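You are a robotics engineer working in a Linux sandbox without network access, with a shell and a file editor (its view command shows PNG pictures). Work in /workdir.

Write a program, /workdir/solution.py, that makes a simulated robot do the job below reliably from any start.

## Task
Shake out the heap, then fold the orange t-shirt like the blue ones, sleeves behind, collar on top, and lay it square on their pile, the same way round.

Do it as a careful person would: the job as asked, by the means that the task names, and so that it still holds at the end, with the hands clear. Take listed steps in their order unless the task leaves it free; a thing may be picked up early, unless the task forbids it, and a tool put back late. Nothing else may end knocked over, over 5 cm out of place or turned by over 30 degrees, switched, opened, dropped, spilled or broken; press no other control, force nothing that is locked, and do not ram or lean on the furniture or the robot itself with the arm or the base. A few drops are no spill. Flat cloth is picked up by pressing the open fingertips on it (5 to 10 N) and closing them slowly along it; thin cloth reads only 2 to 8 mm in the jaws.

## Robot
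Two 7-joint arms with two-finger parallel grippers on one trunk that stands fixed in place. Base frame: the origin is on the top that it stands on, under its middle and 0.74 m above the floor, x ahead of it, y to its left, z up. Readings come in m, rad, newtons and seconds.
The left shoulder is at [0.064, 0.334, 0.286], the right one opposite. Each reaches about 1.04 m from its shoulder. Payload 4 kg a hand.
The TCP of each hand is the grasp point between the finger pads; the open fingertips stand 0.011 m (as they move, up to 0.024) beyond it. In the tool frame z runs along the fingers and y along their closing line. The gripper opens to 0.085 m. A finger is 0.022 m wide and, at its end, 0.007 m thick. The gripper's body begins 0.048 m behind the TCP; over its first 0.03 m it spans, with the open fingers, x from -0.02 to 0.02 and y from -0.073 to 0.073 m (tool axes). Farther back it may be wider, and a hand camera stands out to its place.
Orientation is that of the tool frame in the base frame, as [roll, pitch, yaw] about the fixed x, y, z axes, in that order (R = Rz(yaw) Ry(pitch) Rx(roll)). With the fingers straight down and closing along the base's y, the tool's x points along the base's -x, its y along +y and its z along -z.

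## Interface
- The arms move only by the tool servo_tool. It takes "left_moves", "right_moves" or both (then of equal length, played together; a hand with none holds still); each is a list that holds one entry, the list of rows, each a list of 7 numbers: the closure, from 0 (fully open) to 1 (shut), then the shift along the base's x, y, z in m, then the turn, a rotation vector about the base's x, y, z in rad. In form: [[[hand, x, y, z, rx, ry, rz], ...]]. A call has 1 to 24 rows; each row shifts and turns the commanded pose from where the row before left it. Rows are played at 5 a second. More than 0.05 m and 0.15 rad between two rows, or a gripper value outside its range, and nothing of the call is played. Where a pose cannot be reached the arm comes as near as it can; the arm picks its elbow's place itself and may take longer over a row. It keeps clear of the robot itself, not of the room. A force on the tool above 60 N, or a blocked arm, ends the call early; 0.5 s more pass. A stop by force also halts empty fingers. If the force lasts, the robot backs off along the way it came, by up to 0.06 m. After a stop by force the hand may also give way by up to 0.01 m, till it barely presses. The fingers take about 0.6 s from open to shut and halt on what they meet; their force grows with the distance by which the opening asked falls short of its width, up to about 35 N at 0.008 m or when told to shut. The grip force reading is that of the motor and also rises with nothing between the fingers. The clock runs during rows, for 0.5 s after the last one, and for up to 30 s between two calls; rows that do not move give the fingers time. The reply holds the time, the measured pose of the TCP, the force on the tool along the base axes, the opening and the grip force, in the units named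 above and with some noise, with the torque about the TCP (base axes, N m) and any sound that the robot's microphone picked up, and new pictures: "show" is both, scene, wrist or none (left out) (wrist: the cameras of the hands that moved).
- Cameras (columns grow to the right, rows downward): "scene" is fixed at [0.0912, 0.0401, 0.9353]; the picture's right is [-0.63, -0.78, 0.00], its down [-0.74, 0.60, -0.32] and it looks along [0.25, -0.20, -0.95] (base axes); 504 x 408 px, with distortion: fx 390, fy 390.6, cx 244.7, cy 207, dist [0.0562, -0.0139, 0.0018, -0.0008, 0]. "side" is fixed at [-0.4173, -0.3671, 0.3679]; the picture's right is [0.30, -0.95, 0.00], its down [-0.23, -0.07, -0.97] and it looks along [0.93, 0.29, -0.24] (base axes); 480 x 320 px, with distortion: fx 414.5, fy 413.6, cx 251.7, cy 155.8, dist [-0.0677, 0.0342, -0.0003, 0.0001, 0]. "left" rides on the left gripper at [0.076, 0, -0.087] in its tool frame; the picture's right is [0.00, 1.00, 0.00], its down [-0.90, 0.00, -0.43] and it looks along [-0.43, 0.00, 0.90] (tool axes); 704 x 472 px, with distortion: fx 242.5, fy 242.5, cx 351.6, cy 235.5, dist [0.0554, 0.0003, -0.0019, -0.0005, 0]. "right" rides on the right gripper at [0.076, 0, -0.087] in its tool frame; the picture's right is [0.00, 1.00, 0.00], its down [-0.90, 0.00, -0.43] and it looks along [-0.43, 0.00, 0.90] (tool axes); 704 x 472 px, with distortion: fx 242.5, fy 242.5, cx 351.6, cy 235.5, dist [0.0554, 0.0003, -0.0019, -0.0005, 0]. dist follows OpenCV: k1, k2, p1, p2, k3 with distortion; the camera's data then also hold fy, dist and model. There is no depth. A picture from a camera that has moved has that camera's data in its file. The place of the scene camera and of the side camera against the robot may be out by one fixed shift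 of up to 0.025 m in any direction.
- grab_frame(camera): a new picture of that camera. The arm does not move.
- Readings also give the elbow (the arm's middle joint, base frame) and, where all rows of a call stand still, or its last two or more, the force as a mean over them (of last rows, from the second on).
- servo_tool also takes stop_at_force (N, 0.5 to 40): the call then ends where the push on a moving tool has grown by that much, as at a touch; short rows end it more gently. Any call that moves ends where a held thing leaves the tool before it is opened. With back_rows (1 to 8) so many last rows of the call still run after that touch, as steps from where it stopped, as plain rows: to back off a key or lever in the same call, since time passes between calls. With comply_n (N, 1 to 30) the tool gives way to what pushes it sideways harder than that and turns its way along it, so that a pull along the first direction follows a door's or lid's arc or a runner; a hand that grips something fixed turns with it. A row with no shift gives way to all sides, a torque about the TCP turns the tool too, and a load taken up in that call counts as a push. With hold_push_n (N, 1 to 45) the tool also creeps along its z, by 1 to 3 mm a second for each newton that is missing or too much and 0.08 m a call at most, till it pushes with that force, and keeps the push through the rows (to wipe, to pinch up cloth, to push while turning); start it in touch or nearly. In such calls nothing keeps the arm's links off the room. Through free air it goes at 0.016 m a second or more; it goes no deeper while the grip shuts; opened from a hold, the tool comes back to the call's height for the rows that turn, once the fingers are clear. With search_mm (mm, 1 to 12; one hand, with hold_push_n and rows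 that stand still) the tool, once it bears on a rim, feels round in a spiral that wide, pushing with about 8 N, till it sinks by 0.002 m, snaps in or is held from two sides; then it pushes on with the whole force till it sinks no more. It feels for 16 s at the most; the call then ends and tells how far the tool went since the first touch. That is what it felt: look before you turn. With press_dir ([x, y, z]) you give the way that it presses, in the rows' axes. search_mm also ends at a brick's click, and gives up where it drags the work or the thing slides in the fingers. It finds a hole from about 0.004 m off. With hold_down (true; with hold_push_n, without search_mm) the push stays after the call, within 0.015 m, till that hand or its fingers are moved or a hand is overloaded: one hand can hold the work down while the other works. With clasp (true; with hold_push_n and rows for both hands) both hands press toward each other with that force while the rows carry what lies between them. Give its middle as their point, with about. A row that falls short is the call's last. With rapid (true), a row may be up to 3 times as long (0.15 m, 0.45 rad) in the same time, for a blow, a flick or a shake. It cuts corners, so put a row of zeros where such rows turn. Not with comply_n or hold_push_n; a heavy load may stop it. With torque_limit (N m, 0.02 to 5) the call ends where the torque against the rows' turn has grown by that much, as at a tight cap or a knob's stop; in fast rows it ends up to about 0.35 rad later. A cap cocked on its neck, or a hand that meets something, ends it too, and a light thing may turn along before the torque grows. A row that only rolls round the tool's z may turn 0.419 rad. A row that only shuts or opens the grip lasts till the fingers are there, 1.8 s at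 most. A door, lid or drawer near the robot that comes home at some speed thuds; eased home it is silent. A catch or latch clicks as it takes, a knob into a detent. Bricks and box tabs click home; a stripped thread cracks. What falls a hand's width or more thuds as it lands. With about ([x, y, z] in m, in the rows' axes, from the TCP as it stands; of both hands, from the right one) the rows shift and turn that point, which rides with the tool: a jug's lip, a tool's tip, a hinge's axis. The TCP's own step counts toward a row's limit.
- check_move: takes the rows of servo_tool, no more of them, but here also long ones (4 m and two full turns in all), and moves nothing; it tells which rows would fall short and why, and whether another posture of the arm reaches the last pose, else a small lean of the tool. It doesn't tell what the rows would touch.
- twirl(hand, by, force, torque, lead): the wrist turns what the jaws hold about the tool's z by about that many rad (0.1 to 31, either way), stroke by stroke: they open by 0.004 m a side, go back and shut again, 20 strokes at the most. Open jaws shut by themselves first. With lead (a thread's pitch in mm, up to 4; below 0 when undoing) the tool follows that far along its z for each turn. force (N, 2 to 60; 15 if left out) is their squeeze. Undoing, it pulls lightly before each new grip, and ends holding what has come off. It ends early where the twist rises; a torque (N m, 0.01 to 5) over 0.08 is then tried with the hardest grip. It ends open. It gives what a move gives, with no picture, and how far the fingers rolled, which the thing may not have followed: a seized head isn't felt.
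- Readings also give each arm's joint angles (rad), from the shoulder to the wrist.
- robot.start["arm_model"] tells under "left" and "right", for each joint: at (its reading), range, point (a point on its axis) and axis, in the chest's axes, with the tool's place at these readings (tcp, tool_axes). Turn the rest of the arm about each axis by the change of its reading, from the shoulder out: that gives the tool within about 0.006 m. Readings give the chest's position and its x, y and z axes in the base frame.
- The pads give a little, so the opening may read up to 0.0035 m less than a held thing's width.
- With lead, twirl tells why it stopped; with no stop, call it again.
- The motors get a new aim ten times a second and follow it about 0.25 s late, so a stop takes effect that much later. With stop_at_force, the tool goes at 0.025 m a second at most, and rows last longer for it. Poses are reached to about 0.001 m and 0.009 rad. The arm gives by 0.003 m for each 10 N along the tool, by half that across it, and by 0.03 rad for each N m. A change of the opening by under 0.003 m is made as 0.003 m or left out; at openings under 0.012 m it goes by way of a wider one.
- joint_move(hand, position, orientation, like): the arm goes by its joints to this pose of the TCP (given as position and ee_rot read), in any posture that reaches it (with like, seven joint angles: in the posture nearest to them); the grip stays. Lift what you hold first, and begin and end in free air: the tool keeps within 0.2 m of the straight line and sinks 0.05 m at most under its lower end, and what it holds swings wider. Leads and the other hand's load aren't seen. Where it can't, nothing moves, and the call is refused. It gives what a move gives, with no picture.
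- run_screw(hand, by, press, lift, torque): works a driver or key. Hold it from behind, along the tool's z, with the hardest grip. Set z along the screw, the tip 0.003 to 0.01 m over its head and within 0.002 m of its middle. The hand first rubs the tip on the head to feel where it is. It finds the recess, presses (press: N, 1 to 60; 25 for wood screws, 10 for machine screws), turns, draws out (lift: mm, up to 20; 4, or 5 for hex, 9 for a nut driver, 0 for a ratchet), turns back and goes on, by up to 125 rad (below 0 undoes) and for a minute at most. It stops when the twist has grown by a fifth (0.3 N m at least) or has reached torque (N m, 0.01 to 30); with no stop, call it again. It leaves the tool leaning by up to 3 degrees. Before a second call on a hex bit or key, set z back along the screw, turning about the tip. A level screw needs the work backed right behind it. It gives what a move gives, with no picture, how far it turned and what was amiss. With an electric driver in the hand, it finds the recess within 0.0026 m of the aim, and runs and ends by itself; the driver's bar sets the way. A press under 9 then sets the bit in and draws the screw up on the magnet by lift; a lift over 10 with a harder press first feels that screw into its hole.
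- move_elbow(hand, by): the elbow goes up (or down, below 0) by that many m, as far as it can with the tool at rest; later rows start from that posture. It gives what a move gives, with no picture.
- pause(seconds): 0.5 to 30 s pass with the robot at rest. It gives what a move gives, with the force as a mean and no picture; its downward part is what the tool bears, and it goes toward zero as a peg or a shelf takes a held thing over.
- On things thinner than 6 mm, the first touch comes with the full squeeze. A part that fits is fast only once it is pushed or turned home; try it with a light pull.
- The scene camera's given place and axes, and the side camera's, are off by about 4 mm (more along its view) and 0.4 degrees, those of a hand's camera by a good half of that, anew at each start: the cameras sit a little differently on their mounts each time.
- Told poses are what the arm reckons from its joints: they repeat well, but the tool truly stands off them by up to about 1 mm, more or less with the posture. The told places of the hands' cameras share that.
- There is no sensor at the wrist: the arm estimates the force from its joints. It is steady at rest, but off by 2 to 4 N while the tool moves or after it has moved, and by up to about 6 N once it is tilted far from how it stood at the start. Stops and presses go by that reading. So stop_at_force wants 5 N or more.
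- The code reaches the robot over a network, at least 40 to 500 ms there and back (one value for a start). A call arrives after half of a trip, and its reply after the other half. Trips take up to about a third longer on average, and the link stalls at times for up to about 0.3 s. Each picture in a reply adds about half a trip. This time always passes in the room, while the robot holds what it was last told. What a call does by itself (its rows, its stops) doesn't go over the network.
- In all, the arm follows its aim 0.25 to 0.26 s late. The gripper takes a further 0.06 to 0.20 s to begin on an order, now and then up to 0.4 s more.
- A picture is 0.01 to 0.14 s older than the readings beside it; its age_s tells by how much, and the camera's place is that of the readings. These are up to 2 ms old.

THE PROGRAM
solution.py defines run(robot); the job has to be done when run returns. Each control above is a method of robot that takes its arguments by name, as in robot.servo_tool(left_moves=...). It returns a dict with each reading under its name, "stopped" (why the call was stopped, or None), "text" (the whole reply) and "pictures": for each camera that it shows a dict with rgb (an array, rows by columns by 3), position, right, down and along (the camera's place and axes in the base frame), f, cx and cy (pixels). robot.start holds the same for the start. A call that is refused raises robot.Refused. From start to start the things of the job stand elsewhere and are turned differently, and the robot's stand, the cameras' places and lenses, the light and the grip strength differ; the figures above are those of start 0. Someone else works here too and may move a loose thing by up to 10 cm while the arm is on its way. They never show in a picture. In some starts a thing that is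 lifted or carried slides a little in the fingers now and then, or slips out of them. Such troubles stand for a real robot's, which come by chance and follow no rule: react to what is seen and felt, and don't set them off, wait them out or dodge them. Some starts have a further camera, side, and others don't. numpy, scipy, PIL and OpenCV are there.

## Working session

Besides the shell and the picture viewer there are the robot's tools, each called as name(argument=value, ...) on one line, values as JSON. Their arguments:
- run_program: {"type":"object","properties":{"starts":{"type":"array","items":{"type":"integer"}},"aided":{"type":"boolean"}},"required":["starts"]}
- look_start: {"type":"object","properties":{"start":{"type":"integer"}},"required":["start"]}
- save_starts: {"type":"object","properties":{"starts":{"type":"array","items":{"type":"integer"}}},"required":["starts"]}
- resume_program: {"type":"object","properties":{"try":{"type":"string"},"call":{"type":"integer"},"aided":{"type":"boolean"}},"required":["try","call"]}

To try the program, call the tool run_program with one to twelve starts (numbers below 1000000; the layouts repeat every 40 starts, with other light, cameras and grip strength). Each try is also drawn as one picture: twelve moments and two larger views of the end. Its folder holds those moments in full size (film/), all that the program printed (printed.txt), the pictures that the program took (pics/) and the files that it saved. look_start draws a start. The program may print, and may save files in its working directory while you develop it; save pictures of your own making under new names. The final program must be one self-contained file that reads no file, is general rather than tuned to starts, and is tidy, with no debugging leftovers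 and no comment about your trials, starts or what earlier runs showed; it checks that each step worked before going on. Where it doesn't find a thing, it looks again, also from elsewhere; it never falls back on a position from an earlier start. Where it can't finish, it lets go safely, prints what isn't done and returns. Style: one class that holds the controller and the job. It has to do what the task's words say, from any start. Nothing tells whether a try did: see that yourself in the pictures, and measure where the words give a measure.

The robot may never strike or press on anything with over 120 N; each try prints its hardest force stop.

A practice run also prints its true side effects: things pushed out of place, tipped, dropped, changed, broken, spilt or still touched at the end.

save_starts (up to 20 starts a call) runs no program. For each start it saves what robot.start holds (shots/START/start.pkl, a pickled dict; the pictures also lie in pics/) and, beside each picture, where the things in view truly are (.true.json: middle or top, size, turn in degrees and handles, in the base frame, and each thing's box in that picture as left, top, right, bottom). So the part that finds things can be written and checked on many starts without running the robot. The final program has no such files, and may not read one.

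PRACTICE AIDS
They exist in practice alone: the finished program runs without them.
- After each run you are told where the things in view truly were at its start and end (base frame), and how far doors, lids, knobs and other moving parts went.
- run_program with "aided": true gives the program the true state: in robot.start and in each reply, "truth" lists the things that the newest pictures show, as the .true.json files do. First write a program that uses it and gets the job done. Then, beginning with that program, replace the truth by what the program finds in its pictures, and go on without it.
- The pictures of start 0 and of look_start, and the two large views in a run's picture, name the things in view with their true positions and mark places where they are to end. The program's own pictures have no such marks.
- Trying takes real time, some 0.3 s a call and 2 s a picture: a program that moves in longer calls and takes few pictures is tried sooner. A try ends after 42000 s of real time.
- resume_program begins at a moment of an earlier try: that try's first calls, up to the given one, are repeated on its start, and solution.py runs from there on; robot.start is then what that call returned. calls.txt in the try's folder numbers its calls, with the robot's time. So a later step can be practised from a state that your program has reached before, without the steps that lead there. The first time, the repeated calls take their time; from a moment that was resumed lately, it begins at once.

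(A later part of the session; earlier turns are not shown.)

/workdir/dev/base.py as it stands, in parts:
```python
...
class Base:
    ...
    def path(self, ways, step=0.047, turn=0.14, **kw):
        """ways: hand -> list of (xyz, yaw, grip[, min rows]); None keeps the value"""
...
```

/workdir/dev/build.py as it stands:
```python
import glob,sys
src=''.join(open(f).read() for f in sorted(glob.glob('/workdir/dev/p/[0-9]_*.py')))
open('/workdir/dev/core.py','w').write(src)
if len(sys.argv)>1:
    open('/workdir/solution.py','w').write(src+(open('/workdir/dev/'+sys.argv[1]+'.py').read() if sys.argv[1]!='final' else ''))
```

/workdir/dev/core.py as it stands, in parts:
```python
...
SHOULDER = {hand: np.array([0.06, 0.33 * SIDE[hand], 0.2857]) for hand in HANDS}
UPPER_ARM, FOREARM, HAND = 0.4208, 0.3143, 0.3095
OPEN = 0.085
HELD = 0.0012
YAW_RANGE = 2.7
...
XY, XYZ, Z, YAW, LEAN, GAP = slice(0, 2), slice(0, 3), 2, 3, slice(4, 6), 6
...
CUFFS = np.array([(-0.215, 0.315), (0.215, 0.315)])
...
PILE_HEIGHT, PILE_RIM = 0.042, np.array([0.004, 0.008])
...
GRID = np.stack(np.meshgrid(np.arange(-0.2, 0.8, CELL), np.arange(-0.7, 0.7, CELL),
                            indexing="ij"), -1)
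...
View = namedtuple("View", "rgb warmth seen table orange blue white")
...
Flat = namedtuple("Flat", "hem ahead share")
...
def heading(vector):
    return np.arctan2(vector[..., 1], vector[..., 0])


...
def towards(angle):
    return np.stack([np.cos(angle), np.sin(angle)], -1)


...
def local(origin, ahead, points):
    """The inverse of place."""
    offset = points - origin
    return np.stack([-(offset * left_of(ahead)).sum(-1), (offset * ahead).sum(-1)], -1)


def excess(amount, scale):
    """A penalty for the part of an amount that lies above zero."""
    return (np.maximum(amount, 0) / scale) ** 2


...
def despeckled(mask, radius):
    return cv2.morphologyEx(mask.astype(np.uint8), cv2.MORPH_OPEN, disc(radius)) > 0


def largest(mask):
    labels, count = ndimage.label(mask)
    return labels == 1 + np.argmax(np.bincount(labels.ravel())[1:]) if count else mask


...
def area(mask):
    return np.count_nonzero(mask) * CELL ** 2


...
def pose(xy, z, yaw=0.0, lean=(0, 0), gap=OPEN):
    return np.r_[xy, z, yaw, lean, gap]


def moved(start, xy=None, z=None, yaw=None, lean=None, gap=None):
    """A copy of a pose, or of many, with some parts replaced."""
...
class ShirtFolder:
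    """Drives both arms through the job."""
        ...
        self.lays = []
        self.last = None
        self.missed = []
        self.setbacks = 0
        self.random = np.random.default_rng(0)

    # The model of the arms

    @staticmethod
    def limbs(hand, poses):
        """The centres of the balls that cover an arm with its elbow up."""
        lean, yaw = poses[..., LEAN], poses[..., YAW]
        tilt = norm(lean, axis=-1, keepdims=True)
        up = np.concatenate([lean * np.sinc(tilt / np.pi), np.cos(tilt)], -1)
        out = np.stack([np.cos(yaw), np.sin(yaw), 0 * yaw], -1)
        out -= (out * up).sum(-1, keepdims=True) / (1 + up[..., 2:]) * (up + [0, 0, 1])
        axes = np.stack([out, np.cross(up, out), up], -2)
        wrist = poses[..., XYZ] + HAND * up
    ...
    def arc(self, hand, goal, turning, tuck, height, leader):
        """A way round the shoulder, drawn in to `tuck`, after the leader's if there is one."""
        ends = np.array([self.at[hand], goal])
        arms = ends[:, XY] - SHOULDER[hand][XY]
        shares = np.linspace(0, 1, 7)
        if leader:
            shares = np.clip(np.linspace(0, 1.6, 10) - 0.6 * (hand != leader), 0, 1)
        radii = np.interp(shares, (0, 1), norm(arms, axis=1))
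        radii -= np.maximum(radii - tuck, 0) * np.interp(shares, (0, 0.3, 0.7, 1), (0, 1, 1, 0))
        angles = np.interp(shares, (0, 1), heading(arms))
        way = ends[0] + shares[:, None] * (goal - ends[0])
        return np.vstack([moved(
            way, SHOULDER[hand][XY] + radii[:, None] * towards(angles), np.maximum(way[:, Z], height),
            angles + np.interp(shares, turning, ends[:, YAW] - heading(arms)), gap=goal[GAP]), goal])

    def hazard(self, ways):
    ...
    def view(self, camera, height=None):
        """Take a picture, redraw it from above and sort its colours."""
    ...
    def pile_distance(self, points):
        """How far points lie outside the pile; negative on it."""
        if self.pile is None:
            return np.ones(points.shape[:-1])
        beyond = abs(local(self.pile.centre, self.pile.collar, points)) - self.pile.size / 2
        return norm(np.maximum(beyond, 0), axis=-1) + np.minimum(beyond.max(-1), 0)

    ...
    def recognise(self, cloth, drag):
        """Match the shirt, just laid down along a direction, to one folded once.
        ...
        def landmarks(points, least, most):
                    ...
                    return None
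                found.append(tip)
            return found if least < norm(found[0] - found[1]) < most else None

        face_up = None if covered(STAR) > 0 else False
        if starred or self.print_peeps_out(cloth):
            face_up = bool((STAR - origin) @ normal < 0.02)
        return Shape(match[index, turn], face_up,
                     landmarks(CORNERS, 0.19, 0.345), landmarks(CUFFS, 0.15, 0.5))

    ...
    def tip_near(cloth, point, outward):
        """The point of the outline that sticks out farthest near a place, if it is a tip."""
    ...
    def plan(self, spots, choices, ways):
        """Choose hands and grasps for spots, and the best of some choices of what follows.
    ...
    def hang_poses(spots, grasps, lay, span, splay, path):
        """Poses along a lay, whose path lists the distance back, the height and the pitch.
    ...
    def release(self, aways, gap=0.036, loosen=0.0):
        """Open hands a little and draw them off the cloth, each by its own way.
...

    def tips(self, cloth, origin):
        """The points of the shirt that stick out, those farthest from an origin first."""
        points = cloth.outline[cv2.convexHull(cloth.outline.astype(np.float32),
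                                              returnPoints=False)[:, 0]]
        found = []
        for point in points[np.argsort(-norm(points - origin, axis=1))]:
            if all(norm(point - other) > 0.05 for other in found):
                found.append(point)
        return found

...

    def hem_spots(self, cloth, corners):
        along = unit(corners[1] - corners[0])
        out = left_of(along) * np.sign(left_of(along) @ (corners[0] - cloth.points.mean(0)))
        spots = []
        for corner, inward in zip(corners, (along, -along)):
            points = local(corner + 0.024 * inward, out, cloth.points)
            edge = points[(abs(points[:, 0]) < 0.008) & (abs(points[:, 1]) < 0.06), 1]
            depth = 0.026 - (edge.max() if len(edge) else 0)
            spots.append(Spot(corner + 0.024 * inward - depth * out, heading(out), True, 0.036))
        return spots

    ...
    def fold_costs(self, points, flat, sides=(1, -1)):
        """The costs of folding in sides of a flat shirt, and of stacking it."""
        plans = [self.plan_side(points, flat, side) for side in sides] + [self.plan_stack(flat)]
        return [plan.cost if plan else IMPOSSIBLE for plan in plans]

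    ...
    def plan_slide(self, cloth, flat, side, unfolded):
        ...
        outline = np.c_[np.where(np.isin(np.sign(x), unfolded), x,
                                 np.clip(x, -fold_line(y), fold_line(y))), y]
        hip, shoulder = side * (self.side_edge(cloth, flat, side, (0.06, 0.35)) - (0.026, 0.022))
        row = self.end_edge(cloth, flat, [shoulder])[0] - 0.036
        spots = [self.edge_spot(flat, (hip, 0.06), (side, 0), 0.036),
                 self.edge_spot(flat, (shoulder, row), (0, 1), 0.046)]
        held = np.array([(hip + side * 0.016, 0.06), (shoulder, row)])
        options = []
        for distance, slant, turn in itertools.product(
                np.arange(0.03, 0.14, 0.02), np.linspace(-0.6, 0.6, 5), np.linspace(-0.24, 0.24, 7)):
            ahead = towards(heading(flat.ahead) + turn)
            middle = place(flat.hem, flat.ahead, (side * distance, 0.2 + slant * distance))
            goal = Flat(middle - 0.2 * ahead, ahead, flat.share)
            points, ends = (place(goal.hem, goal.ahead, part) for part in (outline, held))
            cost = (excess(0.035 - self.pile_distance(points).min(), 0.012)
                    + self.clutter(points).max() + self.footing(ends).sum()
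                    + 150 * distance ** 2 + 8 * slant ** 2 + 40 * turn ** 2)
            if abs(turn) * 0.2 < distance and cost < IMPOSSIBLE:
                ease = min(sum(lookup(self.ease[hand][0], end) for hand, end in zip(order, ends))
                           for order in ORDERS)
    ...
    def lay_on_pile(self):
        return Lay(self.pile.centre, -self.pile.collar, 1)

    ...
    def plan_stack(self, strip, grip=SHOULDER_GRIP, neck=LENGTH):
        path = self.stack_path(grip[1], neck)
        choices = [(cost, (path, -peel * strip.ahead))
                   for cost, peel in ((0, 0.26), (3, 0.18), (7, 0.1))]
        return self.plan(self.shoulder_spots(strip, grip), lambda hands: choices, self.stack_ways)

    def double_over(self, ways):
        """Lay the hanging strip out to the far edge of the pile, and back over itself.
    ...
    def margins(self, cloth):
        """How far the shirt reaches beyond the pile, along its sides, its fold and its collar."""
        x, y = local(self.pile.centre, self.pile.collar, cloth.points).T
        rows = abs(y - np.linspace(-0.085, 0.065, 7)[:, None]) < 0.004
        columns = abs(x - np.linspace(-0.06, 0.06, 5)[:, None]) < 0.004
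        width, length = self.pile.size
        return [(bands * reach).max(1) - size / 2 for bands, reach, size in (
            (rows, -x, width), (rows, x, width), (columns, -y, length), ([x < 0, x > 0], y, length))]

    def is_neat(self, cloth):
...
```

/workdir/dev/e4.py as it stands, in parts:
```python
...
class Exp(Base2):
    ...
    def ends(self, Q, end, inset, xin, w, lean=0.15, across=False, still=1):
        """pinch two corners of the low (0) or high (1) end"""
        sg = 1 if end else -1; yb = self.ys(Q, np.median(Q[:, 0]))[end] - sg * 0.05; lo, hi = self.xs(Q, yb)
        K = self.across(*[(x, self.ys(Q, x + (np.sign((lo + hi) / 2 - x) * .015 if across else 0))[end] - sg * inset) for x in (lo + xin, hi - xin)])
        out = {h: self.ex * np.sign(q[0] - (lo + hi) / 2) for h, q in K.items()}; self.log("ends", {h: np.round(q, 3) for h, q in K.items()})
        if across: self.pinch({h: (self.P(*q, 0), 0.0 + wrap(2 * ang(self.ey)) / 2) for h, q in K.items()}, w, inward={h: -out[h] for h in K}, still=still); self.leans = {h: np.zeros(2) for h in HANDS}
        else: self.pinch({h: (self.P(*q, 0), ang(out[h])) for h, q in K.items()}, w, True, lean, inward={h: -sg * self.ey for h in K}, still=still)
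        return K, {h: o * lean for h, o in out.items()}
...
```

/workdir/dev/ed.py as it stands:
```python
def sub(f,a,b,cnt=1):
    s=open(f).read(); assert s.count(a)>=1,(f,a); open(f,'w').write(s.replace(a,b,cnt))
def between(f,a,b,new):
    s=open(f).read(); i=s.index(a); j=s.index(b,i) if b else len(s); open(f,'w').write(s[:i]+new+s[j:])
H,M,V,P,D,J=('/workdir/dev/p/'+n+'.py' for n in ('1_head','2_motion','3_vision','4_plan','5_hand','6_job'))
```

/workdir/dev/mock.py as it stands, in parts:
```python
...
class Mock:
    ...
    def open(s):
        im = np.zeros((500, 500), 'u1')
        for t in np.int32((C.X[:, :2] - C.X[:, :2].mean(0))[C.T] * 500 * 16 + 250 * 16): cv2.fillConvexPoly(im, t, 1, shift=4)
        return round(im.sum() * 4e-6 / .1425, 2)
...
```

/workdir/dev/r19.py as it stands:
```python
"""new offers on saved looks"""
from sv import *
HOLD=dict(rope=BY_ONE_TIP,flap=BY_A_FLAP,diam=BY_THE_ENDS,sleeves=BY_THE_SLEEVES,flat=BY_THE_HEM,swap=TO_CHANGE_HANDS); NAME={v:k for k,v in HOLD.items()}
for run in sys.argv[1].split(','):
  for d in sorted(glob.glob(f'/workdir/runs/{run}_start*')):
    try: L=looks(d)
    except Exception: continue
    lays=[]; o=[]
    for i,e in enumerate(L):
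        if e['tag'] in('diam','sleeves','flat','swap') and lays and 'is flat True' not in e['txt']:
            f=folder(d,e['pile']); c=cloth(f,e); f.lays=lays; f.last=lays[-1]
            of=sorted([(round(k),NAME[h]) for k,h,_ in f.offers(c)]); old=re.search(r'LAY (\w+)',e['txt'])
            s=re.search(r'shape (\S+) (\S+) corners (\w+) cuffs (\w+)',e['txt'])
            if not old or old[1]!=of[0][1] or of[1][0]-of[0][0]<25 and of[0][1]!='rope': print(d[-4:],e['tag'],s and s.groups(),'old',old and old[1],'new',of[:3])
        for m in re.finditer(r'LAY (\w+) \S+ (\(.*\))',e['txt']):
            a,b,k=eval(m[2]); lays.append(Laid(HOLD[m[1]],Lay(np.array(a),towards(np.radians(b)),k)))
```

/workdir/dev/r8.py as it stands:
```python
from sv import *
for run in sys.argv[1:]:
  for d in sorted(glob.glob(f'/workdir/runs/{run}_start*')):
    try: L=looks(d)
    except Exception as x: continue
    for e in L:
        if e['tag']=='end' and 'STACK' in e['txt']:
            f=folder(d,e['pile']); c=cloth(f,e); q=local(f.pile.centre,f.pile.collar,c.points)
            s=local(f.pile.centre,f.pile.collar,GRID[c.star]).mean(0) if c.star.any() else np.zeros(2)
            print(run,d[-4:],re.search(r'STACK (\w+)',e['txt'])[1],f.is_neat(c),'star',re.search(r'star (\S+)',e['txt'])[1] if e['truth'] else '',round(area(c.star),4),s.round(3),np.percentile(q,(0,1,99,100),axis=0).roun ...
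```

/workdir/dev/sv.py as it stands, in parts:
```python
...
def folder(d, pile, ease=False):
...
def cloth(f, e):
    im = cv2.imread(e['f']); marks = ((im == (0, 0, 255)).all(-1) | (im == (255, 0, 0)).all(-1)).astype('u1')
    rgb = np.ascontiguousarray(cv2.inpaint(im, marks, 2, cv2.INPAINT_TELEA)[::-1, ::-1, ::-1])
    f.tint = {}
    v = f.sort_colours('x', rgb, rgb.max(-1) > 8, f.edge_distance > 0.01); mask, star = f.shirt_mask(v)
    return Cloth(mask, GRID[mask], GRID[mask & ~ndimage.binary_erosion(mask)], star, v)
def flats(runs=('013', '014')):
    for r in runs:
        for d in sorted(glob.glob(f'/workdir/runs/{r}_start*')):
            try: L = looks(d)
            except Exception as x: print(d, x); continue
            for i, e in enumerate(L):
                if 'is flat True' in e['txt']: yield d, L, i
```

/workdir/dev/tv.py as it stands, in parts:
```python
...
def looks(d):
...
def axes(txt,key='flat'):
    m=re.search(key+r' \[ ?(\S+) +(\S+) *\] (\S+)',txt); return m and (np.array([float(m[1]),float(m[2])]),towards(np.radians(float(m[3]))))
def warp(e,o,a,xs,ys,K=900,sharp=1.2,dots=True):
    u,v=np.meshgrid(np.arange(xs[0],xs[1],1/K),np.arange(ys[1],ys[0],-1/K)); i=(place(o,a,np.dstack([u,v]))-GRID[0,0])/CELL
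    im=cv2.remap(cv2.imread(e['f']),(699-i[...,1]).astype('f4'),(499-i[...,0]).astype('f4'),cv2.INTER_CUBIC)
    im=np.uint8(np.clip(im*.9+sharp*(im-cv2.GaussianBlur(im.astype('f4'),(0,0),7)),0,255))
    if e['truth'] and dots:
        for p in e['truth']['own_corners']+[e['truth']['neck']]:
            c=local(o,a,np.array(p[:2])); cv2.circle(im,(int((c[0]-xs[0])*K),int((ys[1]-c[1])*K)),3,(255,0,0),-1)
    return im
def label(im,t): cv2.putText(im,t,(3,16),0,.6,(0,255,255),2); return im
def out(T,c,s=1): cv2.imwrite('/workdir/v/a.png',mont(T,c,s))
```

```bash
cd /workdir/dev; cat > r20.py <<'EOF'
"""diam lays with a good match but no cuffs"""
from sv import *
T=[]
for run in '012,013,014,015'.split(','):
  for d in sorted(glob.glob(f'/workdir/runs/{run}_start*')):
    try: L=looks(d)
    except Exception: continue
    for i,e in enumerate(L):
        s=re.search(r'shape (\S+) (\S+) corners (\w+) cuffs (\w+)',e['txt'])
        if e['tag']=='diam' and s and float(s[1])>.83 and s[4]=='False':
            a,b,k=eval(re.findall(r'LAY \w+ \S+ (\(.*\))',L[i-1]['txt'])[-1]); drag=towards(np.radians(b))
            f=folder(d,e['pile']); c=cloth(f,e); o=np.array(a); K=800
            im=warp(e,o,drag,(-.3,.3),(-.36,.08),K); calls=[]
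            def spy(cl,p,out):
                r=ShirtFolder.tip_near(cl,p,out); near=cl.outline[norm(cl.outline-p,axis=1)<.055]
                tip=near[np.argmax(near@out)] if len(near) else p; sh=area(norm(cl.points-tip,axis=1)<.03)/(np.pi*.03**2)
                for q,col in((p,(0,0,255)),(tip,(0,255,0))):
                    u=local(o,drag,q); cv2.circle(im,(int((u[0]+.3)*K),int((.08-u[1])*K)),5,col,2)
                calls.append(round(sh,2)); return r
            f.tip_near=spy; sh=f.recognise(c,drag); del f.tip_near
            T.append(label(im,f"{d[-4:]} {s[1]} {calls} {sh.cuffs is not None}"))
out(T,3)
EOF
python3 r20.py
```

```text
(no output)
```

View /workdir/v/a.png

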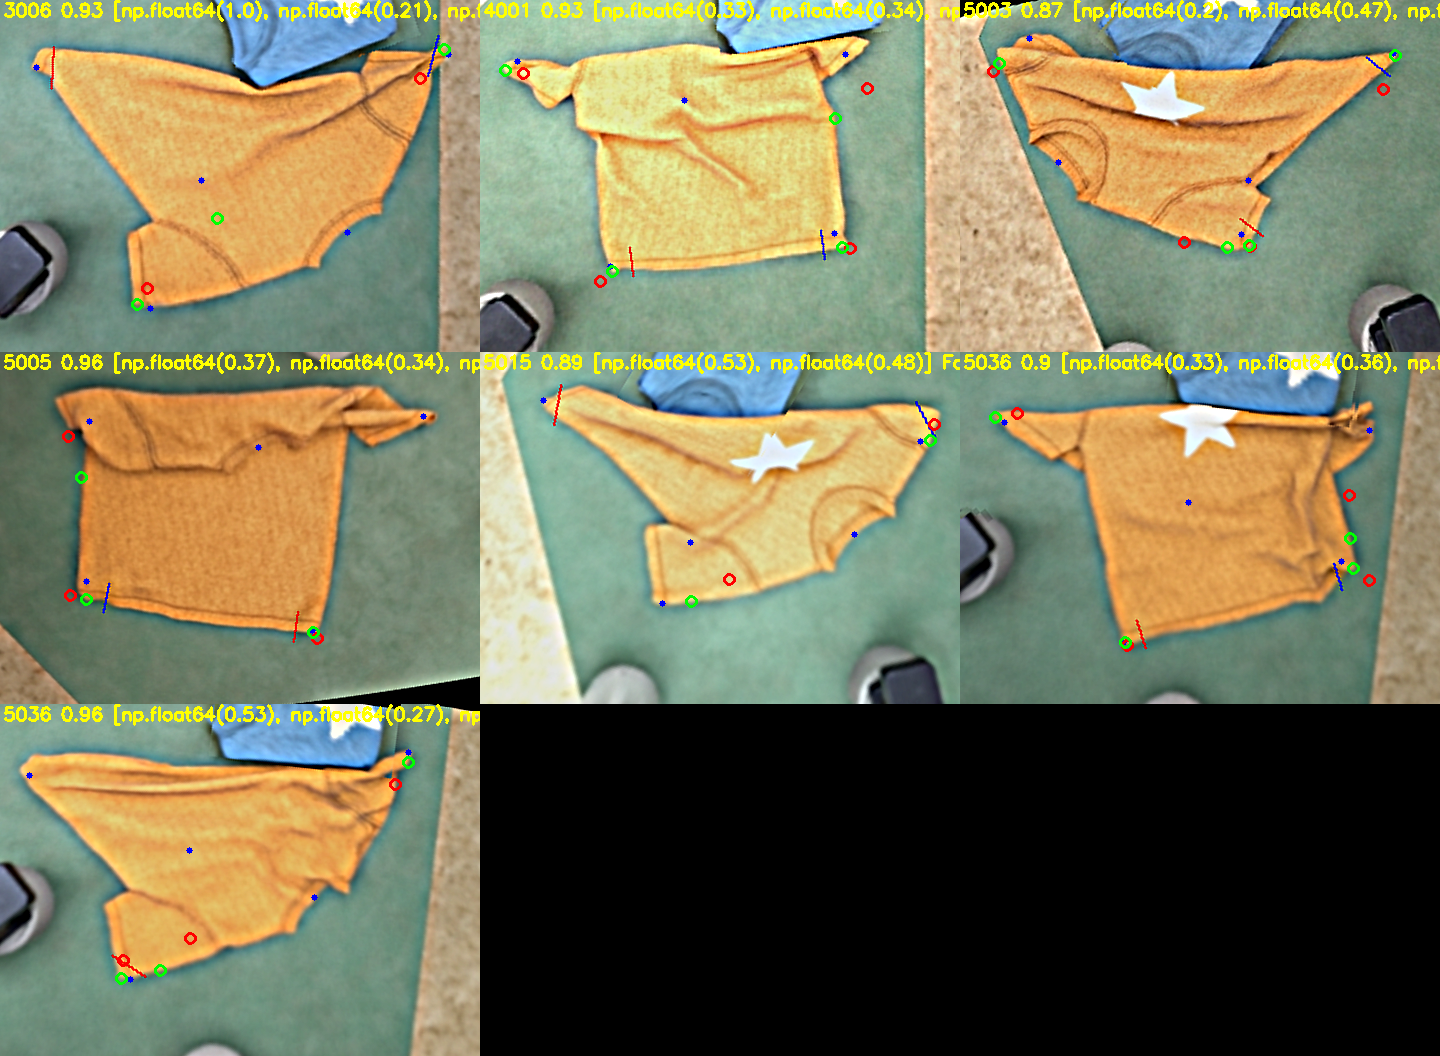

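```bash
cd /workdir/dev; python3 - <<'EOF'
from ed import *
sub(V,"landmarks(CUFFS, 0.15, 0.5))","landmarks(CUFFS, 0.15, 0.53))")
EOF
python3 build.py; python3 r19.py 013,015 | grep -E "3006|5036 diam"; cat x7.py; (timeout 560 python3 x6.py 20 > /tmp/a.txt 2>&1 &); timeout 500 python3 x6.py 3; tail -5 ../runs/mock_start3/log.txt | cut -c1-300
```

```text
3006 diam ('0.93', 'None', 'False', 'False') old diam new [(45, 'sleeves'), (150, 'diam'), (200, 'rope')]
5036 diam ('0.9', 'None', 'True', 'False') old flat new [(150, 'diam'), (165, 'flat'), (200, 'rope')]
5036 diam ('0.96', 'None', 'False', 'False') old rope new [(45, 'sleeves'), (200, 'diam'), (200, 'rope')]
5036 diam None old None new [(45, 'sleeves'), (150, 'diam'), (200, 'rope')]
"""mock from a flat shirt"""
import sys,time; sys.path.insert(0,'/workdir/dev')
import mock; from mock import Mock, os, np
S=int(sys.argv[1])
G={}; exec(open('/workdir/dev/core.py').read()+open('/workdir/dev/dbg.py').read().replace('MOCK = False','MOCK = True'),G)
class Proxy:
    def __init__(s,m): s.m=m; s.start=m.start; s.Refused=m.Refused; s.film=m.film; s.shot=m.shot
    def __getattr__(s,k): return lambda **kw: getattr(s.m,k)(**kw)
d=f'/workdir/runs/mock_start{S}'; os.system(f'rm -rf {d}'); os.makedirs(d); os.chdir(d)
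m=Mock(S,bend=.018); t=time.time()
D=G['Dbg']; orig=D.spread
def spread(s):
    if s.lays: raise G['Stop']
    l=s.lay_places(G['BY_THE_HEM'],G['HANDS'])[0][1]; c=l.end-.184*l.drag
    m.flat(c,float(G['heading'](-l.drag)),False); s.centre=c; cloth=s.look(); s.lays.append(G['Laid'](G['BY_THE_HEM'],l))
    flat=s.fit_flat(cloth,-l.drag); side=s.free_side(cloth.points.mean(0),flat.ahead); s.log('is flat',s.is_flat(cloth,flat,side)); s.log(s.fold_costs(cloth.points,flat)); return cloth,flat,side
D.spread=spread
def fs(s,cloth,flat,side):
    s.tag="side"; q=G["local"](flat.hem,flat.ahead,cloth.points); return cloth._replace(points=cloth.points[abs(q[:,0])<.092]),flat
D.fold_sides=fs
G['run'](Proxy(m))
open('log.txt','a').write('\n'.join(map(str,m.notes))+f'\nmingap {m.mingap} t {m.t} real {time.time()-t}\n')
   on pile [[-0.071, 0.012, 0.044], [0.077, 0.058, 0.044], [0.026, 0.136, 0.002], [-0.006, 0.04, 0.064], [-0.016, 0.128, 0.047]] 0.07794847339391708
STACK BAD [[-0.102, -0.095, 0.103, 0.115], [-0.122, -0.113, 0.129, 0.134]]
[236s 88 #100] end l [0.433, 0.063, 0.463] F[-1.3, -0.0, 0.2] w0.085 r [0.36, -0.5, 0.33] F[-0.5, 1.3, 0.2] w0.085

mingap 0.004843332332142892 t 236.49999999999085 real 88.15676379203796
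```

```bash
cd /workdir/dev; python3 - <<'EOF'
from ed import *
sub(J,'''        width, length = self.pile.size
        return [(bands * reach).max(1) - size / 2 for bands, reach, size in (
            (rows, -x, width), (rows, x, width), (columns, -y, length), ([x < 0, x > 0], y, length))]
''','''        halves = np.array([x < 0, x > 0])
        side, end = self.pile.size / 2
        return ((rows * -x).max(1) - side, (rows * x).max(1) - side,
                (columns * -y).max(1) - end, (halves * y).max(1) - end)
''')
EOF
python3 build.py; python3 r8.py 015 | cut -c1-20 | tr '\n' ';'; echo; python3 - <<'EOF'
import sys; sys.path.insert(0,'/workdir/dev')
from sv import *
for d,L,i in flats(('015',)):
    e=L[i]; k=next((j for j in range(i,len(L)) if L[j]['tag']=='end'),None)
    s=L[k-1]; f=folder(d,s['pile']); o,a=axes(re.findall(r'strip .*',s['txt'])[-1],'strip'); st=Flat(o,a,1)
    print(d[-4:],e['truth']['lies_open'],round(f.plan_stack(st).cost,1),re.findall(r'plan (\S+)',s['txt'])[-1])
EOF
tail -3 ../runs/mock_start20/log.txt | cut -c1-200; cat /tmp/a.txt; python3 -m pyflakes core.py 2>&1 | head; awk 'length>102{print FILENAME": "FNR": "length}' core.py
```

```text
015 5005 OK True sta;015 5007 OK False st;015 5011 OK True sta;015 5015 BAD True st;015 5016 BAD True st;015 5020 BAD False s;015 5022 BAD False s;015 5022 OK False st;015 5026 BAD False s;015 5026 BAD True st;015 5029 BAD False s;015 5033 BAD False s;015 5033 OK True sta;015 5036 BAD False s;
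5005 0.82 2.6 3.0
5007 0.83 14.0 14.6
5011 0.84 3.7 2.7
5015 0.85 6.7 8.9
5016 0.87 9.7 10.5
5016 0.84 7.1 6.6
5020 0.83 8.7 8.4
5022 0.83 8.6 4.8
5022 0.82 6.4 10.8
5026 0.73 4.3 4.8
5026 0.83 3.8 3.0
5029 0.78 11.5 11.4
5033 0.86 1.4 1.5
5033 0.88 1.4 1.5
5036 0.83 7.1 5.2
[299s 76 #122] end l [0.129, 0.01, 0.513] F[-0.3, 0.7, 0.1] w0.05 r [0.36, -0.5, 0.38] F[0.6, -1.4, 0.8] w0.05

mingap 0.019172436021179257 t 298.9999999999995 real 75.53880620002747
python3.13: No module named pyflakes
core.py: 610: 104
core.py: 944: 103
core.py: 1046: 105
core.py: 1441: 105
core.py: 1616: 106
core.py: 1618: 103
core.py: 1629: 103
core.py: 1729: 104
```

```bash
cd /workdir/dev; grep -E "SETBACK|STACK|SLIDE|strip|Trace" ../runs/mock_start20/log.txt | cut -c1-200; awk 'length>100{print FILENAME":"FNR": "$0}' p/*.py; python3 - <<'EOF'
import ast,re
s=open('/workdir/dev/core.py').read(); t=ast.parse(s)
names=[n.name for n in ast.walk(t) if isinstance(n,ast.FunctionDef)]+[x.id for n in t.body if isinstance(n,ast.Assign) for tg in n.targets for x in ast.walk(tg) if isinstance(x,ast.Name)]
print([n for n in names if len(re.findall(r'\b'+n+r'\b',s))<2])
for fn in ast.walk(t):
    if isinstance(fn,ast.FunctionDef):
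        st={x.id for x in ast.walk(fn) if isinstance(x,ast.Name) and isinstance(x.ctx,ast.Store)}|{a.arg for a in fn.args.args}
        ld={x.id for x in ast.walk(fn) if isinstance(x,ast.Name) and isinstance(x.ctx,ast.Load)}
        if st-ld-{'_'}: print(fn.name,st-ld-{'_'})
EOF
```

```text
  SLIDE 50.3 ([[0.022, 0.006], [0.122, 0.414]], ['left', 'right'])
   strip [0.093 0.234] -68.9 0.0 [-0.159 -0.04 ] [0.148 0.418] [np.float64(0.289), np.float64(0.277), np.float64(0.232), np.float64(0.261), np.float64(0.291)]
   strip [0.093 0.234] -68.9 0.0 [-0.159 -0.04 ] [0.148 0.418] [np.float64(0.289), np.float64(0.277), np.float64(0.232), np.float64(0.261), np.float64(0.291)]
[297s 76 #121] SETBACK the sides are not folded in evenly l [0.129, 0.01, 0.463] F[0.5, 1.9, -0.6] w0.085 r [0.36, -0.5, 0.33] F[-0.6, -0.8, -1.7] w0.085
p/2_motion.py:212:             way, SHOULDER[hand][XY] + radii[:, None] * towards(angles), np.maximum(way[:, Z], height),
p/2_motion.py:213:             angles + np.interp(shares, turning, ends[:, YAW] - heading(arms)), gap=goal[GAP]), goal])
p/3_vision.py:52:         return View(rgb, warmth, seen, table=seen & ~orange & (abs(red) < 0.11) & (abs(blue) < 0.11),
p/3_vision.py:74:             goal = pose(centre + ahead * ((height - drop) * np.tan(0.13 - tilt) - 0.076 + 0.087 * tilt),
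p/3_vision.py:144:                 self.edge_distance = np.maximum(self.edge_distance, 0.025 - self.pile_distance(GRID))
p/3_vision.py:408:         shirt = (np.any([view.orange for view in views], 0) & (abs(x) < 0.16) & (abs(y - 0.075) < 0.06)
p/4_plan.py:98:             room += excess(-np.max([abs(x) - hold.span / 2 - 0.01, y - 0.065, -y - hold.drop], 0), 0.006)
p/4_plan.py:178:         shares, rises = np.array([(0, 0.12), (0.1, 0.5), (0.3, 0.85), (0.55, 1), (0.8, 1), (1, 1)]).T
p/5_hand.py:85:         steps = ((0, 0.001, 0.011), (0.02, 0.002, 0.022), (0.04, 0.002, 0.022), (0.33, 0.002, 0.022),
p/5_hand.py:96:             floor = np.interp(self.pile_distance(way[:, XY]), (0.03, 0.065), (PILE_HEIGHT + 0.032, 0))
p/6_job.py:115:             cost += 100 * any(norm(spot.point - point) < 0.03 for spot in spots for point in self.missed)
p/6_job.py:278:                 np.arange(0.03, 0.14, 0.02), np.linspace(-0.6, 0.6, 5), np.linspace(-0.24, 0.24, 7)):
p/6_job.py:290:                 options.append((cost + ease + min(40, *(each for each, _ in grasps)), cost, goal, points))
p/6_job.py:292:         choices = [(cost + np.minimum(self.fold_costs(points, goal, unfolded), 40).sum(), (flat, goal))
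p/6_job.py:303:         self.release({hand: 0.018 * towards(spot.out) for hand, spot in plan.spots.items()}, gap=0.042)
p/6_job.py:337:         path = [(landing, row + 0.075, 0), (landing, row + 0.045, 0), (-edge - 0.022, row - 0.135, 0),
p/6_job.py:338:                 (-edge + 0.045, row - 0.17, 0), (end - 0.075, 0.143, -0.1), (end - 0.03, 0.083, -0.2),
p/6_job.py:403:         self.double_over(self.hang_poses(plan.spots, plan.grasps, self.lay_on_pile(), span, None, path))
['__init__']
tips {'self'}
hem_spots {'self'}
```

```bash
cd /workdir/dev; python3 - <<'EOF'
from ed import *
sub(M,'''        return np.vstack([moved(
            way, SHOULDER[hand][XY] + radii[:, None] * towards(angles), np.maximum(way[:, Z], height),
            angles + np.interp(shares, turning, ends[:, YAW] - heading(arms)), gap=goal[GAP]), goal])
''','''        places = SHOULDER[hand][XY] + radii[:, None] * towards(angles)
        yaws = angles + np.interp(shares, turning, ends[:, YAW] - heading(arms))
        way = moved(way, places, np.maximum(way[:, Z], height), yaws, gap=goal[GAP])
        return np.vstack([way, goal])
''')
sub(V,'''        return View(rgb, warmth, seen, table=seen & ~orange & (abs(red) < 0.11) & (abs(blue) < 0.11),
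                    orange=orange, blue=seen & (warmth < -0.2), white=white)
''','''        table = seen & ~orange & (abs(red) < 0.11) & (abs(blue) < 0.11)
        return View(rgb, warmth, seen, table, orange, seen & (warmth < -0.2), white)
''')
sub(V,'''            goal = pose(centre + ahead * ((height - drop) * np.tan(0.13 - tilt) - 0.076 + 0.087 * tilt),
                        height - drop - 0.087 - 0.076 * tilt, yaw, -ahead * tilt)
''','''            offset = (height - drop) * np.tan(0.13 - tilt) - CAMERA_OUT + CAMERA_UP * tilt
            goal = pose(centre + ahead * offset, height - drop - CAMERA_UP - CAMERA_OUT * tilt,
                        yaw, -ahead * tilt)
''')
sub(H,"OPEN = 0.085\n","CAMERA_OUT, CAMERA_UP = 0.076, 0.087\nOPEN = 0.085\n")
sub(V,'''                self.edge_distance = np.maximum(self.edge_distance, 0.025 - self.pile_distance(GRID))
''','''                self.edge_distance = np.maximum(self.edge_distance,
                                                0.025 - self.pile_distance(GRID))
''')
sub(V,'''        shirt = (np.any([view.orange for view in views], 0) & (abs(x) < 0.16) & (abs(y - 0.075) < 0.06)
                 & np.all([view.orange | ~view.seen for view in views], 0))
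        shirt = largest(despeckled(shirt, 0.004))
''','''        shirt = (np.any([view.orange for view in views], 0)
                 & np.all([view.orange | ~view.seen for view in views], 0))
        shirt = largest(despeckled(shirt & (abs(x) < 0.16) & (abs(y - 0.075) < 0.06), 0.004))
''')
sub(P,'''            room += excess(-np.max([abs(x) - hold.span / 2 - 0.01, y - 0.065, -y - hold.drop], 0), 0.006)
''','''            clearance = np.max([abs(x) - hold.span / 2 - 0.01, y - 0.065, -y - hold.drop], 0)
            room += excess(-clearance, 0.006)
''')
sub(P,'''        shares, rises = np.array([(0, 0.12), (0.1, 0.5), (0.3, 0.85), (0.55, 1), (0.8, 1), (1, 1)]).T
''','''        shares, rises = np.array([(0, 0.1, 0.3, 0.55, 0.8, 1), (0.12, 0.5, 0.85, 1, 1, 1)])
''')
sub(D,'''        steps = ((0, 0.001, 0.011), (0.02, 0.002, 0.022), (0.04, 0.002, 0.022), (0.33, 0.002, 0.022),
                 (0.66, 0.002, 0.022), (1, 0.004, 0.022), (1.2, 0.02, 0.03), (1.3, 0.06, 0.04),
                 (1.3, 0.1, 0.04))
''','''        steps = ((0, 0.001, 0.011), (0.02, 0.002, 0.022), (0.04, 0.002, 0.022),
                 (0.33, 0.002, 0.022), (0.66, 0.002, 0.022), (1, 0.004, 0.022),
                 (1.2, 0.02, 0.03), (1.3, 0.06, 0.04), (1.3, 0.1, 0.04))
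''')
sub(D,'''            floor = np.interp(self.pile_distance(way[:, XY]), (0.03, 0.065), (PILE_HEIGHT + 0.032, 0))
''','''            distance = self.pile_distance(way[:, XY])
            floor = np.interp(distance, (0.03, 0.065), (PILE_HEIGHT + 0.032, 0))
''')
sub(J,'''            cost += 100 * any(norm(spot.point - point) < 0.03 for spot in spots for point in self.missed)
''','''            cost += 100 * any(norm(spot.point - point) < 0.03
                              for spot in spots for point in self.missed)
''')
sub(J,'''        for distance, slant, turn in itertools.product(
                np.arange(0.03, 0.14, 0.02), np.linspace(-0.6, 0.6, 5), np.linspace(-0.24, 0.24, 7)):
''','''        for distance, slant, turn in itertools.product(
                np.arange(0.03, 0.14, 0.02), np.linspace(-0.6, 0.6, 5),
                np.linspace(-0.24, 0.24, 7)):
''')
sub(J,'''                options.append((cost + ease + min(40, *(each for each, _ in grasps)), cost, goal, points))
''','''                rough = cost + ease + min(40, *(each for each, _ in grasps))
                options.append((rough, cost, goal, points))
''')
sub(J,'''        choices = [(cost + np.minimum(self.fold_costs(points, goal, unfolded), 40).sum(), (flat, goal))
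                   for _, cost, goal, points in options[:12]]
''','''        choices = [(cost + np.minimum(self.fold_costs(points, goal, unfolded), 40).sum(),
                    (flat, goal)) for _, cost, goal, points in options[:12]]
''')
sub(J,'''        self.release({hand: 0.018 * towards(spot.out) for hand, spot in plan.spots.items()}, gap=0.042)
''','''        self.release({hand: 0.018 * towards(spot.out) for hand, spot in plan.spots.items()},
                     gap=0.042)
''')
sub(J,'''        path = [(landing, row + 0.075, 0), (landing, row + 0.045, 0), (-edge - 0.022, row - 0.135, 0),
                (-edge + 0.045, row - 0.17, 0), (end - 0.075, 0.143, -0.1), (end - 0.03, 0.083, -0.2),
                (end, 0.036, -0.3)]
''','''        path = [(landing, row + 0.075, 0), (landing, row + 0.045, 0),
                (-edge - 0.022, row - 0.135, 0), (-edge + 0.045, row - 0.17, 0),
                (end - 0.075, 0.143, -0.1), (end - 0.03, 0.083, -0.2), (end, 0.036, -0.3)]
''')
sub(J,'''        self.double_over(self.hang_poses(plan.spots, plan.grasps, self.lay_on_pile(), span, None, path))
''','''        lay = self.lay_on_pile()
        self.double_over(self.hang_poses(plan.spots, plan.grasps, lay, span, None, path))
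''')
sub(J,"    def tips(self, cloth, origin):","    @staticmethod\n    def tips(cloth, origin):")
sub(J,"    def hem_spots(self, cloth, corners):","    @staticmethod\n    def hem_spots(cloth, corners):")
EOF
cp ../runs/mock_start3/log.txt /tmp/before.txt; python3 build.py; awk 'length>100{print FILENAME":"FNR": "$0}' p/*.py; (timeout 500 python3 r19.py 015 > /tmp/r19.txt 2>&1 &) ; timeout 500 python3 x6.py 3; diff <(cut -c1-150 /tmp/before.txt | sed 's/^\[[^]]*\]//; s/([0-9.]*s)//') <(cut -c1-150 ../runs/mock_start3/log.txt | sed 's/^\[[^]]*\]//; s/([0-9.]*s)//') | head -20; tail -3 /tmp/r19.txt
```

```text
73c73
< mingap 0.004843332332142892 t 236.49999999999085 real 88.15676379203796
---
> mingap 0.004843332332142892 t 236.49999999999085 real 86.77061080932617
5036 flat ('0.79', 'None', 'False', 'False') old diam new [(183, 'diam'), (200, 'rope'), (210, 'rope')]
5036 diam ('0.96', 'None', 'False', 'False') old rope new [(45, 'sleeves'), (200, 'diam'), (200, 'rope')]
5036 diam None old None new [(45, 'sleeves'), (150, 'diam'), (200, 'rope')]
```

```bash
cd /workdir/dev; python3 build.py final; cp -r p p016; cmp core.py ../solution.py && python3 -c "import ast;ast.parse(open('/workdir/solution.py').read())"; grep -n "print(\|open(" ../solution.py; df -h /workdir | tail -1
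```

```text
1783:                print("The shirt lies folded on the pile, but not squarely.")
1800:                print(f"The shirt is not neatly folded on the pile: {setback}.")
/dev/vda        252G  3.7G   78G   5% /
```

run_program(starts=[6000,6001,6002,6003,6004,6005,6006,6007,6008,6009,6010,6011], aided=false)

```text
start 6000: the program ran to its end; ended at 1069 s after 517 calls; force stops 0; side effects: none; picture: runs/016_start6000/film.png
truly, at the start (base frame, m): orange t-shirt middle [0.171, -0.182, 0.028], its own corners (two of the hem, then the upper outer ends) [[0.127, -0.133, 0.002], [0.105, -0.222, 0.002], [0.115, -0.261, 0.001], [0.178, -0.089, 0.001]], the middle of its top edge [0.243, -0.254, 0.002], 20% lying open; folded blue t-shirt middle [0.504, 0.055, 0.031], turned 34.0 degrees; folded blue t-shirt middle [0.514, 0.061, 0.01], turned 31.0 degrees
truly, at the end (base frame, m): orange t-shirt middle [0.519, 0.049, 0.054], its own corners (two of the hem, then the upper outer ends) [[0.483, 0.104, 0.049], [0.532, 0.138, 0.047], [0.547, 0.13, 0.052], [0.44, 0.048, 0.05]], the middle of its top edge [0.444, 0.143, 0.044], 30% lying open; folded blue t-shirt middle [0.504, 0.055, 0.031], turned 34.0 degrees; folded blue t-shirt middle [0.514, 0.061, 0.01], turned 31.0 degrees

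start 6001: the program ran to its end; ended at 1806 s after 817 calls; force stops 0; side effects: none; picture: runs/016_start6001/film.png
truly, at the start (base frame, m): orange t-shirt middle [0.208, -0.172, 0.027], its own corners (two of the hem, then the upper outer ends) [[0.209, -0.182, 0.001], [0.228, -0.127, 0.001], [0.241, -0.089, 0.002], [0.177, -0.259, 0.001]], the middle of its top edge [0.295, -0.109, 0.003], 24% lying open; folded blue t-shirt middle [0.559, 0.057, 0.031], turned 53.0 degrees; folded blue t-shirt middle [0.56, 0.061, 0.01], turned 51.0 degrees
truly, at the end (base frame, m): orange t-shirt middle [0.299, -0.055, 0.007], its own corners (two of the hem, then the upper outer ends) [[0.343, -0.295, 0.01], [0.067, -0.148, 0.002], [0.134, 0.13, 0.009], [0.516, -0.072, 0.013]], the middle of its top edge [0.298, -0.062, 0.005], 67% lying open
The shirt is not neatly folded on the pile: the shirt does not lie flat.

start 6002: the program ran to its end; ended at 1312 s after 626 calls; force stops 0; side effects: none; picture: runs/016_start6002/film.png
truly, at the start (base frame, m): orange t-shirt middle [0.349, 0.042, 0.028], its own corners (two of the hem, then the upper outer ends) [[0.284, 0.043, 0.002], [0.334, -0.034, 0.002], [0.37, -0.052, 0.001], [0.286, 0.11, 0.001]], the middle of its top edge [0.451, 0.046, 0.002], 20% lying open; folded blue t-shirt middle [0.437, 0.457, 0.031], turned 91.0 degrees; folded blue t-shirt middle [0.438, 0.466, 0.01], turned 88.0 degrees
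truly, at the end (base frame, m): orange t-shirt middle [0.444, 0.462, 0.056], its own corners (two of the hem, then the upper outer ends) [[0.377, 0.447, 0.048], [0.375, 0.473, 0.054], [0.412, 0.488, 0.058], [0.418, 0.389, 0.055]], the middle of its top edge [0.334, 0.461, 0.044], 27% lying open; folded blue t-shirt middle [0.437, 0.457, 0.031], turned 91.0 degrees

start 6003: the program ran to its end; ended at 1831 s after 797 calls; force stops 0; side effects: none; picture: runs/016_start6003/film.png
truly, at the start (base frame, m): orange t-shirt middle [0.167, -0.134, 0.027], its own corners (two of the hem, then the upper outer ends) [[0.166, -0.145, 0.001], [0.201, -0.098, 0.001], [0.226, -0.067, 0.002], [0.11, -0.206, 0.001]], the middle of its top edge [0.27, -0.103, 0.003], 24% lying open; folded blue t-shirt middle [0.438, 0.062, 0.031], turned 27.0 degrees; folded blue t-shirt middle [0.446, 0.063, 0.01], turned 25.0 degrees
truly, at the end (base frame, m): orange t-shirt middle [0.274, 0.083, 0.013], its own corners (two of the hem, then the upper outer ends) [[0.209, 0.213, 0.006], [0.5, 0.227, 0.013], [0.228, 0.22, 0.001], [0.193, -0.072, 0.005]], the middle of its top edge [0.147, -0.005, 0.002], 43% lying open
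The shirt is not neatly folded on the pile: the shirt does not lie flat.

start 6004: the program ran to its end; ended at 1534 s after 667 calls; force stops 0; side effects: none; picture: runs/016_start6004/film.png
truly, at the start (base frame, m): orange t-shirt middle [0.181, -0.181, 0.028], its own corners (two of the hem, then the upper outer ends) [[0.199, -0.118, 0.002], [0.112, -0.147, 0.002], [0.085, -0.177, 0.001], [0.263, -0.137, 0.001]], the middle of its top edge [0.159, -0.281, 0.002], 20% lying open; folded blue t-shirt middle [0.482, 0.015, 0.031], turned 40.0 degrees; folded blue t-shirt middle [0.493, 0.023, 0.01], turned 37.0 degrees
truly, at the end (base frame, m): orange t-shirt middle [0.487, -0.005, 0.056], its own corners (two of the hem, then the upper outer ends) [[0.407, 0.047, 0.049], [0.483, 0.088, 0.049], [0.521, 0.078, 0.052], [0.421, -0.01, 0.054]], the middle of its top edge [0.412, 0.075, 0.049], 27% lying open; folded blue t-shirt middle [0.482, 0.017, 0.031], turned 39.0 degrees; folded blue t-shirt middle [0.493, 0.023, 0.01], turned 37.0 degrees
The shirt lies folded on the pile, but not squarely.

start 6005: the program ran to its end; ended at 1775 s after 833 calls; force stops 0; side effects: none; picture: runs/016_start6005/film.png
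truly, at the start (base frame, m): orange t-shirt middle [0.355, -0.02, 0.028], its own corners (two of the hem, then the upper outer ends) [[0.334, -0.082, 0.002], [0.423, -0.057, 0.002], [0.451, -0.028, 0.001], [0.271, -0.06, 0.001]], the middle of its top edge [0.382, 0.079, 0.002], 20% lying open; folded blue t-shirt middle [0.424, 0.386, 0.031], turned 82.0 degrees; folded blue t-shirt middle [0.427, 0.4, 0.01], turned 79.0 degrees
truly, at the end (base frame, m): orange t-shirt middle [0.426, 0.391, 0.058], its own corners (two of the hem, then the upper outer ends) [[0.38, 0.394, 0.043], [0.362, 0.459, 0.052], [0.404, 0.44, 0.056], [0.398, 0.313, 0.046]], the middle of its top edge [0.31, 0.411, 0.042], 28% lying open; folded blue t-shirt middle [0.425, 0.386, 0.031], turned 82.0 degrees

start 6006: the program ran to its end; ended at 1838 s after 740 calls; force stops 0; side effects: none; picture: runs/016_start6006/film.png
truly, at the start (base frame, m): orange t-shirt middle [0.193, -0.197, 0.027], its own corners (two of the hem, then the upper outer ends) [[0.203, -0.196, 0.001], [0.15, -0.173, 0.001], [0.113, -0.155, 0.002], [0.276, -0.236, 0.001]], the middle of its top edge [0.139, -0.104, 0.003], 24% lying open; folded blue t-shirt middle [0.479, -0.007, 0.031], turned 64.0 degrees; folded blue t-shirt middle [0.481, -0.002, 0.01], turned 61.0 degrees
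truly, at the end (base frame, m): orange t-shirt middle [0.272, -0.104, 0.021], its own corners (two of the hem, then the upper outer ends) [[0.288, -0.042, 0.002], [0.316, -0.018, 0.001], [0.198, -0.107, 0.001], [0.329, -0.313, 0.002]], the middle of its top edge [0.26, -0.097, 0.002], 30% lying open
The shirt is not neatly folded on the pile: the shirt does not lie flat.

start 6007: the program ran to its end; ended at 1397 s after 684 calls; force stops 0; side effects: none; picture: runs/016_start6007/film.png
truly, at the start (base frame, m): orange t-shirt middle [0.196, -0.16, 0.027], its own corners (two of the hem, then the upper outer ends) [[0.188, -0.167, 0.001], [0.245, -0.154, 0.001], [0.284, -0.147, 0.002], [0.106, -0.178, 0.001]], the middle of its top edge [0.294, -0.203, 0.003], 24% lying open; folded blue t-shirt middle [0.509, 0.046, 0.031], turned 32.0 degrees; folded blue t-shirt middle [0.519, 0.051, 0.01], turned 29.0 degrees
truly, at the end (base frame, m): orange t-shirt middle [0.519, 0.035, 0.058], its own corners (two of the hem, then the upper outer ends) [[0.466, 0.069, 0.044], [0.498, 0.121, 0.047], [0.487, 0.061, 0.069], [0.452, 0.01, 0.061]], the middle of its top edge [0.468, 0.131, 0.043], 27% lying open; folded blue t-shirt middle [0.509, 0.047, 0.031], turned 32.0 degrees; folded blue t-shirt middle [0.519, 0.051, 0.01], turned 29.0 degrees

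start 6008: the program ran to its end; ended at 730 s after 319 calls; force stops 0; side effects: none; picture: runs/016_start6008/film.png
truly, at the start (base frame, m): orange t-shirt middle [0.173, -0.181, 0.028], its own corners (two of the hem, then the upper outer ends) [[0.142, -0.123, 0.002], [0.099, -0.205, 0.002], [0.101, -0.245, 0.001], [0.201, -0.092, 0.001]], the middle of its top edge [0.227, -0.267, 0.002], 20% lying open; folded blue t-shirt middle [0.497, 0.0, 0.031], turned 50.0 degrees; folded blue t-shirt middle [0.499, 0.005, 0.01], turned 48.0 degrees
truly, at the end (base frame, m): orange t-shirt middle [0.51, -0.011, 0.058], its own corners (two of the hem, then the upper outer ends) [[0.412, 0.009, 0.048], [0.471, 0.081, 0.05], [0.478, -0.004, 0.052], [0.441, -0.03, 0.053]], the middle of its top edge [0.448, 0.06, 0.044], 27% lying open; folded blue t-shirt middle [0.497, 0.0, 0.031], turned 50.0 degrees; folded blue t-shirt middle [0.499, 0.005, 0.01], turned 48.0 degrees

start 6009: the program ran to its end; ended at 522 s after 246 calls; force stops 0; side effects: none; picture: runs/016_start6009/film.png
truly, at the start (base frame, m): orange t-shirt middle [0.229, -0.082, 0.027], its own corners (two of the hem, then the upper outer ends) [[0.237, -0.075, 0.001], [0.179, -0.084, 0.001], [0.139, -0.088, 0.002], [0.32, -0.071, 0.001]], the middle of its top edge [0.134, -0.031, 0.003], 24% lying open; folded blue t-shirt middle [0.498, 0.109, 0.031], turned 53.0 degrees; folded blue t-shirt middle [0.499, 0.113, 0.01], turned 50.0 degrees
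truly, at the end (base frame, m): orange t-shirt middle [0.51, 0.105, 0.055], its own corners (two of the hem, then the upper outer ends) [[0.401, 0.122, 0.047], [0.469, 0.189, 0.047], [0.517, 0.153, 0.055], [0.505, 0.102, 0.057]], the middle of its top edge [0.441, 0.188, 0.043], 28% lying open; folded blue t-shirt middle [0.498, 0.109, 0.031], turned 53.0 degrees; folded blue t-shirt middle [0.499, 0.113, 0.01], turned 50.0 degrees

start 6010: the program ran to its end; ended at 498 s after 210 calls; force stops 0; side effects: none; picture: runs/016_start6010/film.png
truly, at the start (base frame, m): orange t-shirt middle [0.367, -0.068, 0.028], its own corners (two of the hem, then the upper outer ends) [[0.416, -0.112, 0.002], [0.428, -0.021, 0.002], [0.413, 0.016, 0.001], [0.37, -0.161, 0.001]], the middle of its top edge [0.287, -0.005, 0.002], 21% lying open; folded blue t-shirt middle [0.445, 0.266, 0.031], turned 87.0 degrees; folded blue t-shirt middle [0.446, 0.278, 0.01], turned 84.0 degrees
truly, at the end (base frame, m): orange t-shirt middle [0.455, 0.262, 0.055], its own corners (two of the hem, then the upper outer ends) [[0.366, 0.235, 0.047], [0.391, 0.285, 0.05], [0.4, 0.317, 0.051], [0.41, 0.206, 0.052]], the middle of its top edge [0.344, 0.257, 0.043], 28% lying open; folded blue t-shirt middle [0.445, 0.266, 0.031], turned 87.0 degrees

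start 6011: the program ran to its end; ended at 395 s after 181 calls; force stops 0; side effects: none; picture: runs/016_start6011/film.png
truly, at the start (base frame, m): orange t-shirt middle [0.191, -0.182, 0.027], its own corners (two of the hem, then the upper outer ends) [[0.197, -0.173, 0.001], [0.145, -0.201, 0.001], [0.11, -0.218, 0.002], [0.273, -0.141, 0.001]], the middle of its top edge [0.085, -0.167, 0.003], 24% lying open; folded blue t-shirt middle [0.48, 0.025, 0.031], turned 56.0 degrees; folded blue t-shirt middle [0.48, 0.027, 0.01], turned 53.0 degrees
truly, at the end (base frame, m): orange t-shirt middle [0.491, 0.012, 0.057], its own corners (two of the hem, then the upper outer ends) [[0.404, 0.017, 0.043], [0.443, 0.09, 0.046], [0.479, 0.032, 0.058], [0.469, 0.009, 0.057]], the middle of its top edge [0.408, 0.083, 0.043], 28% lying open; folded blue t-shirt middle [0.48, 0.025, 0.031], turned 56.0 degrees; folded blue t-shirt middle [0.48, 0.027, 0.01], turned 53.0 degrees
```

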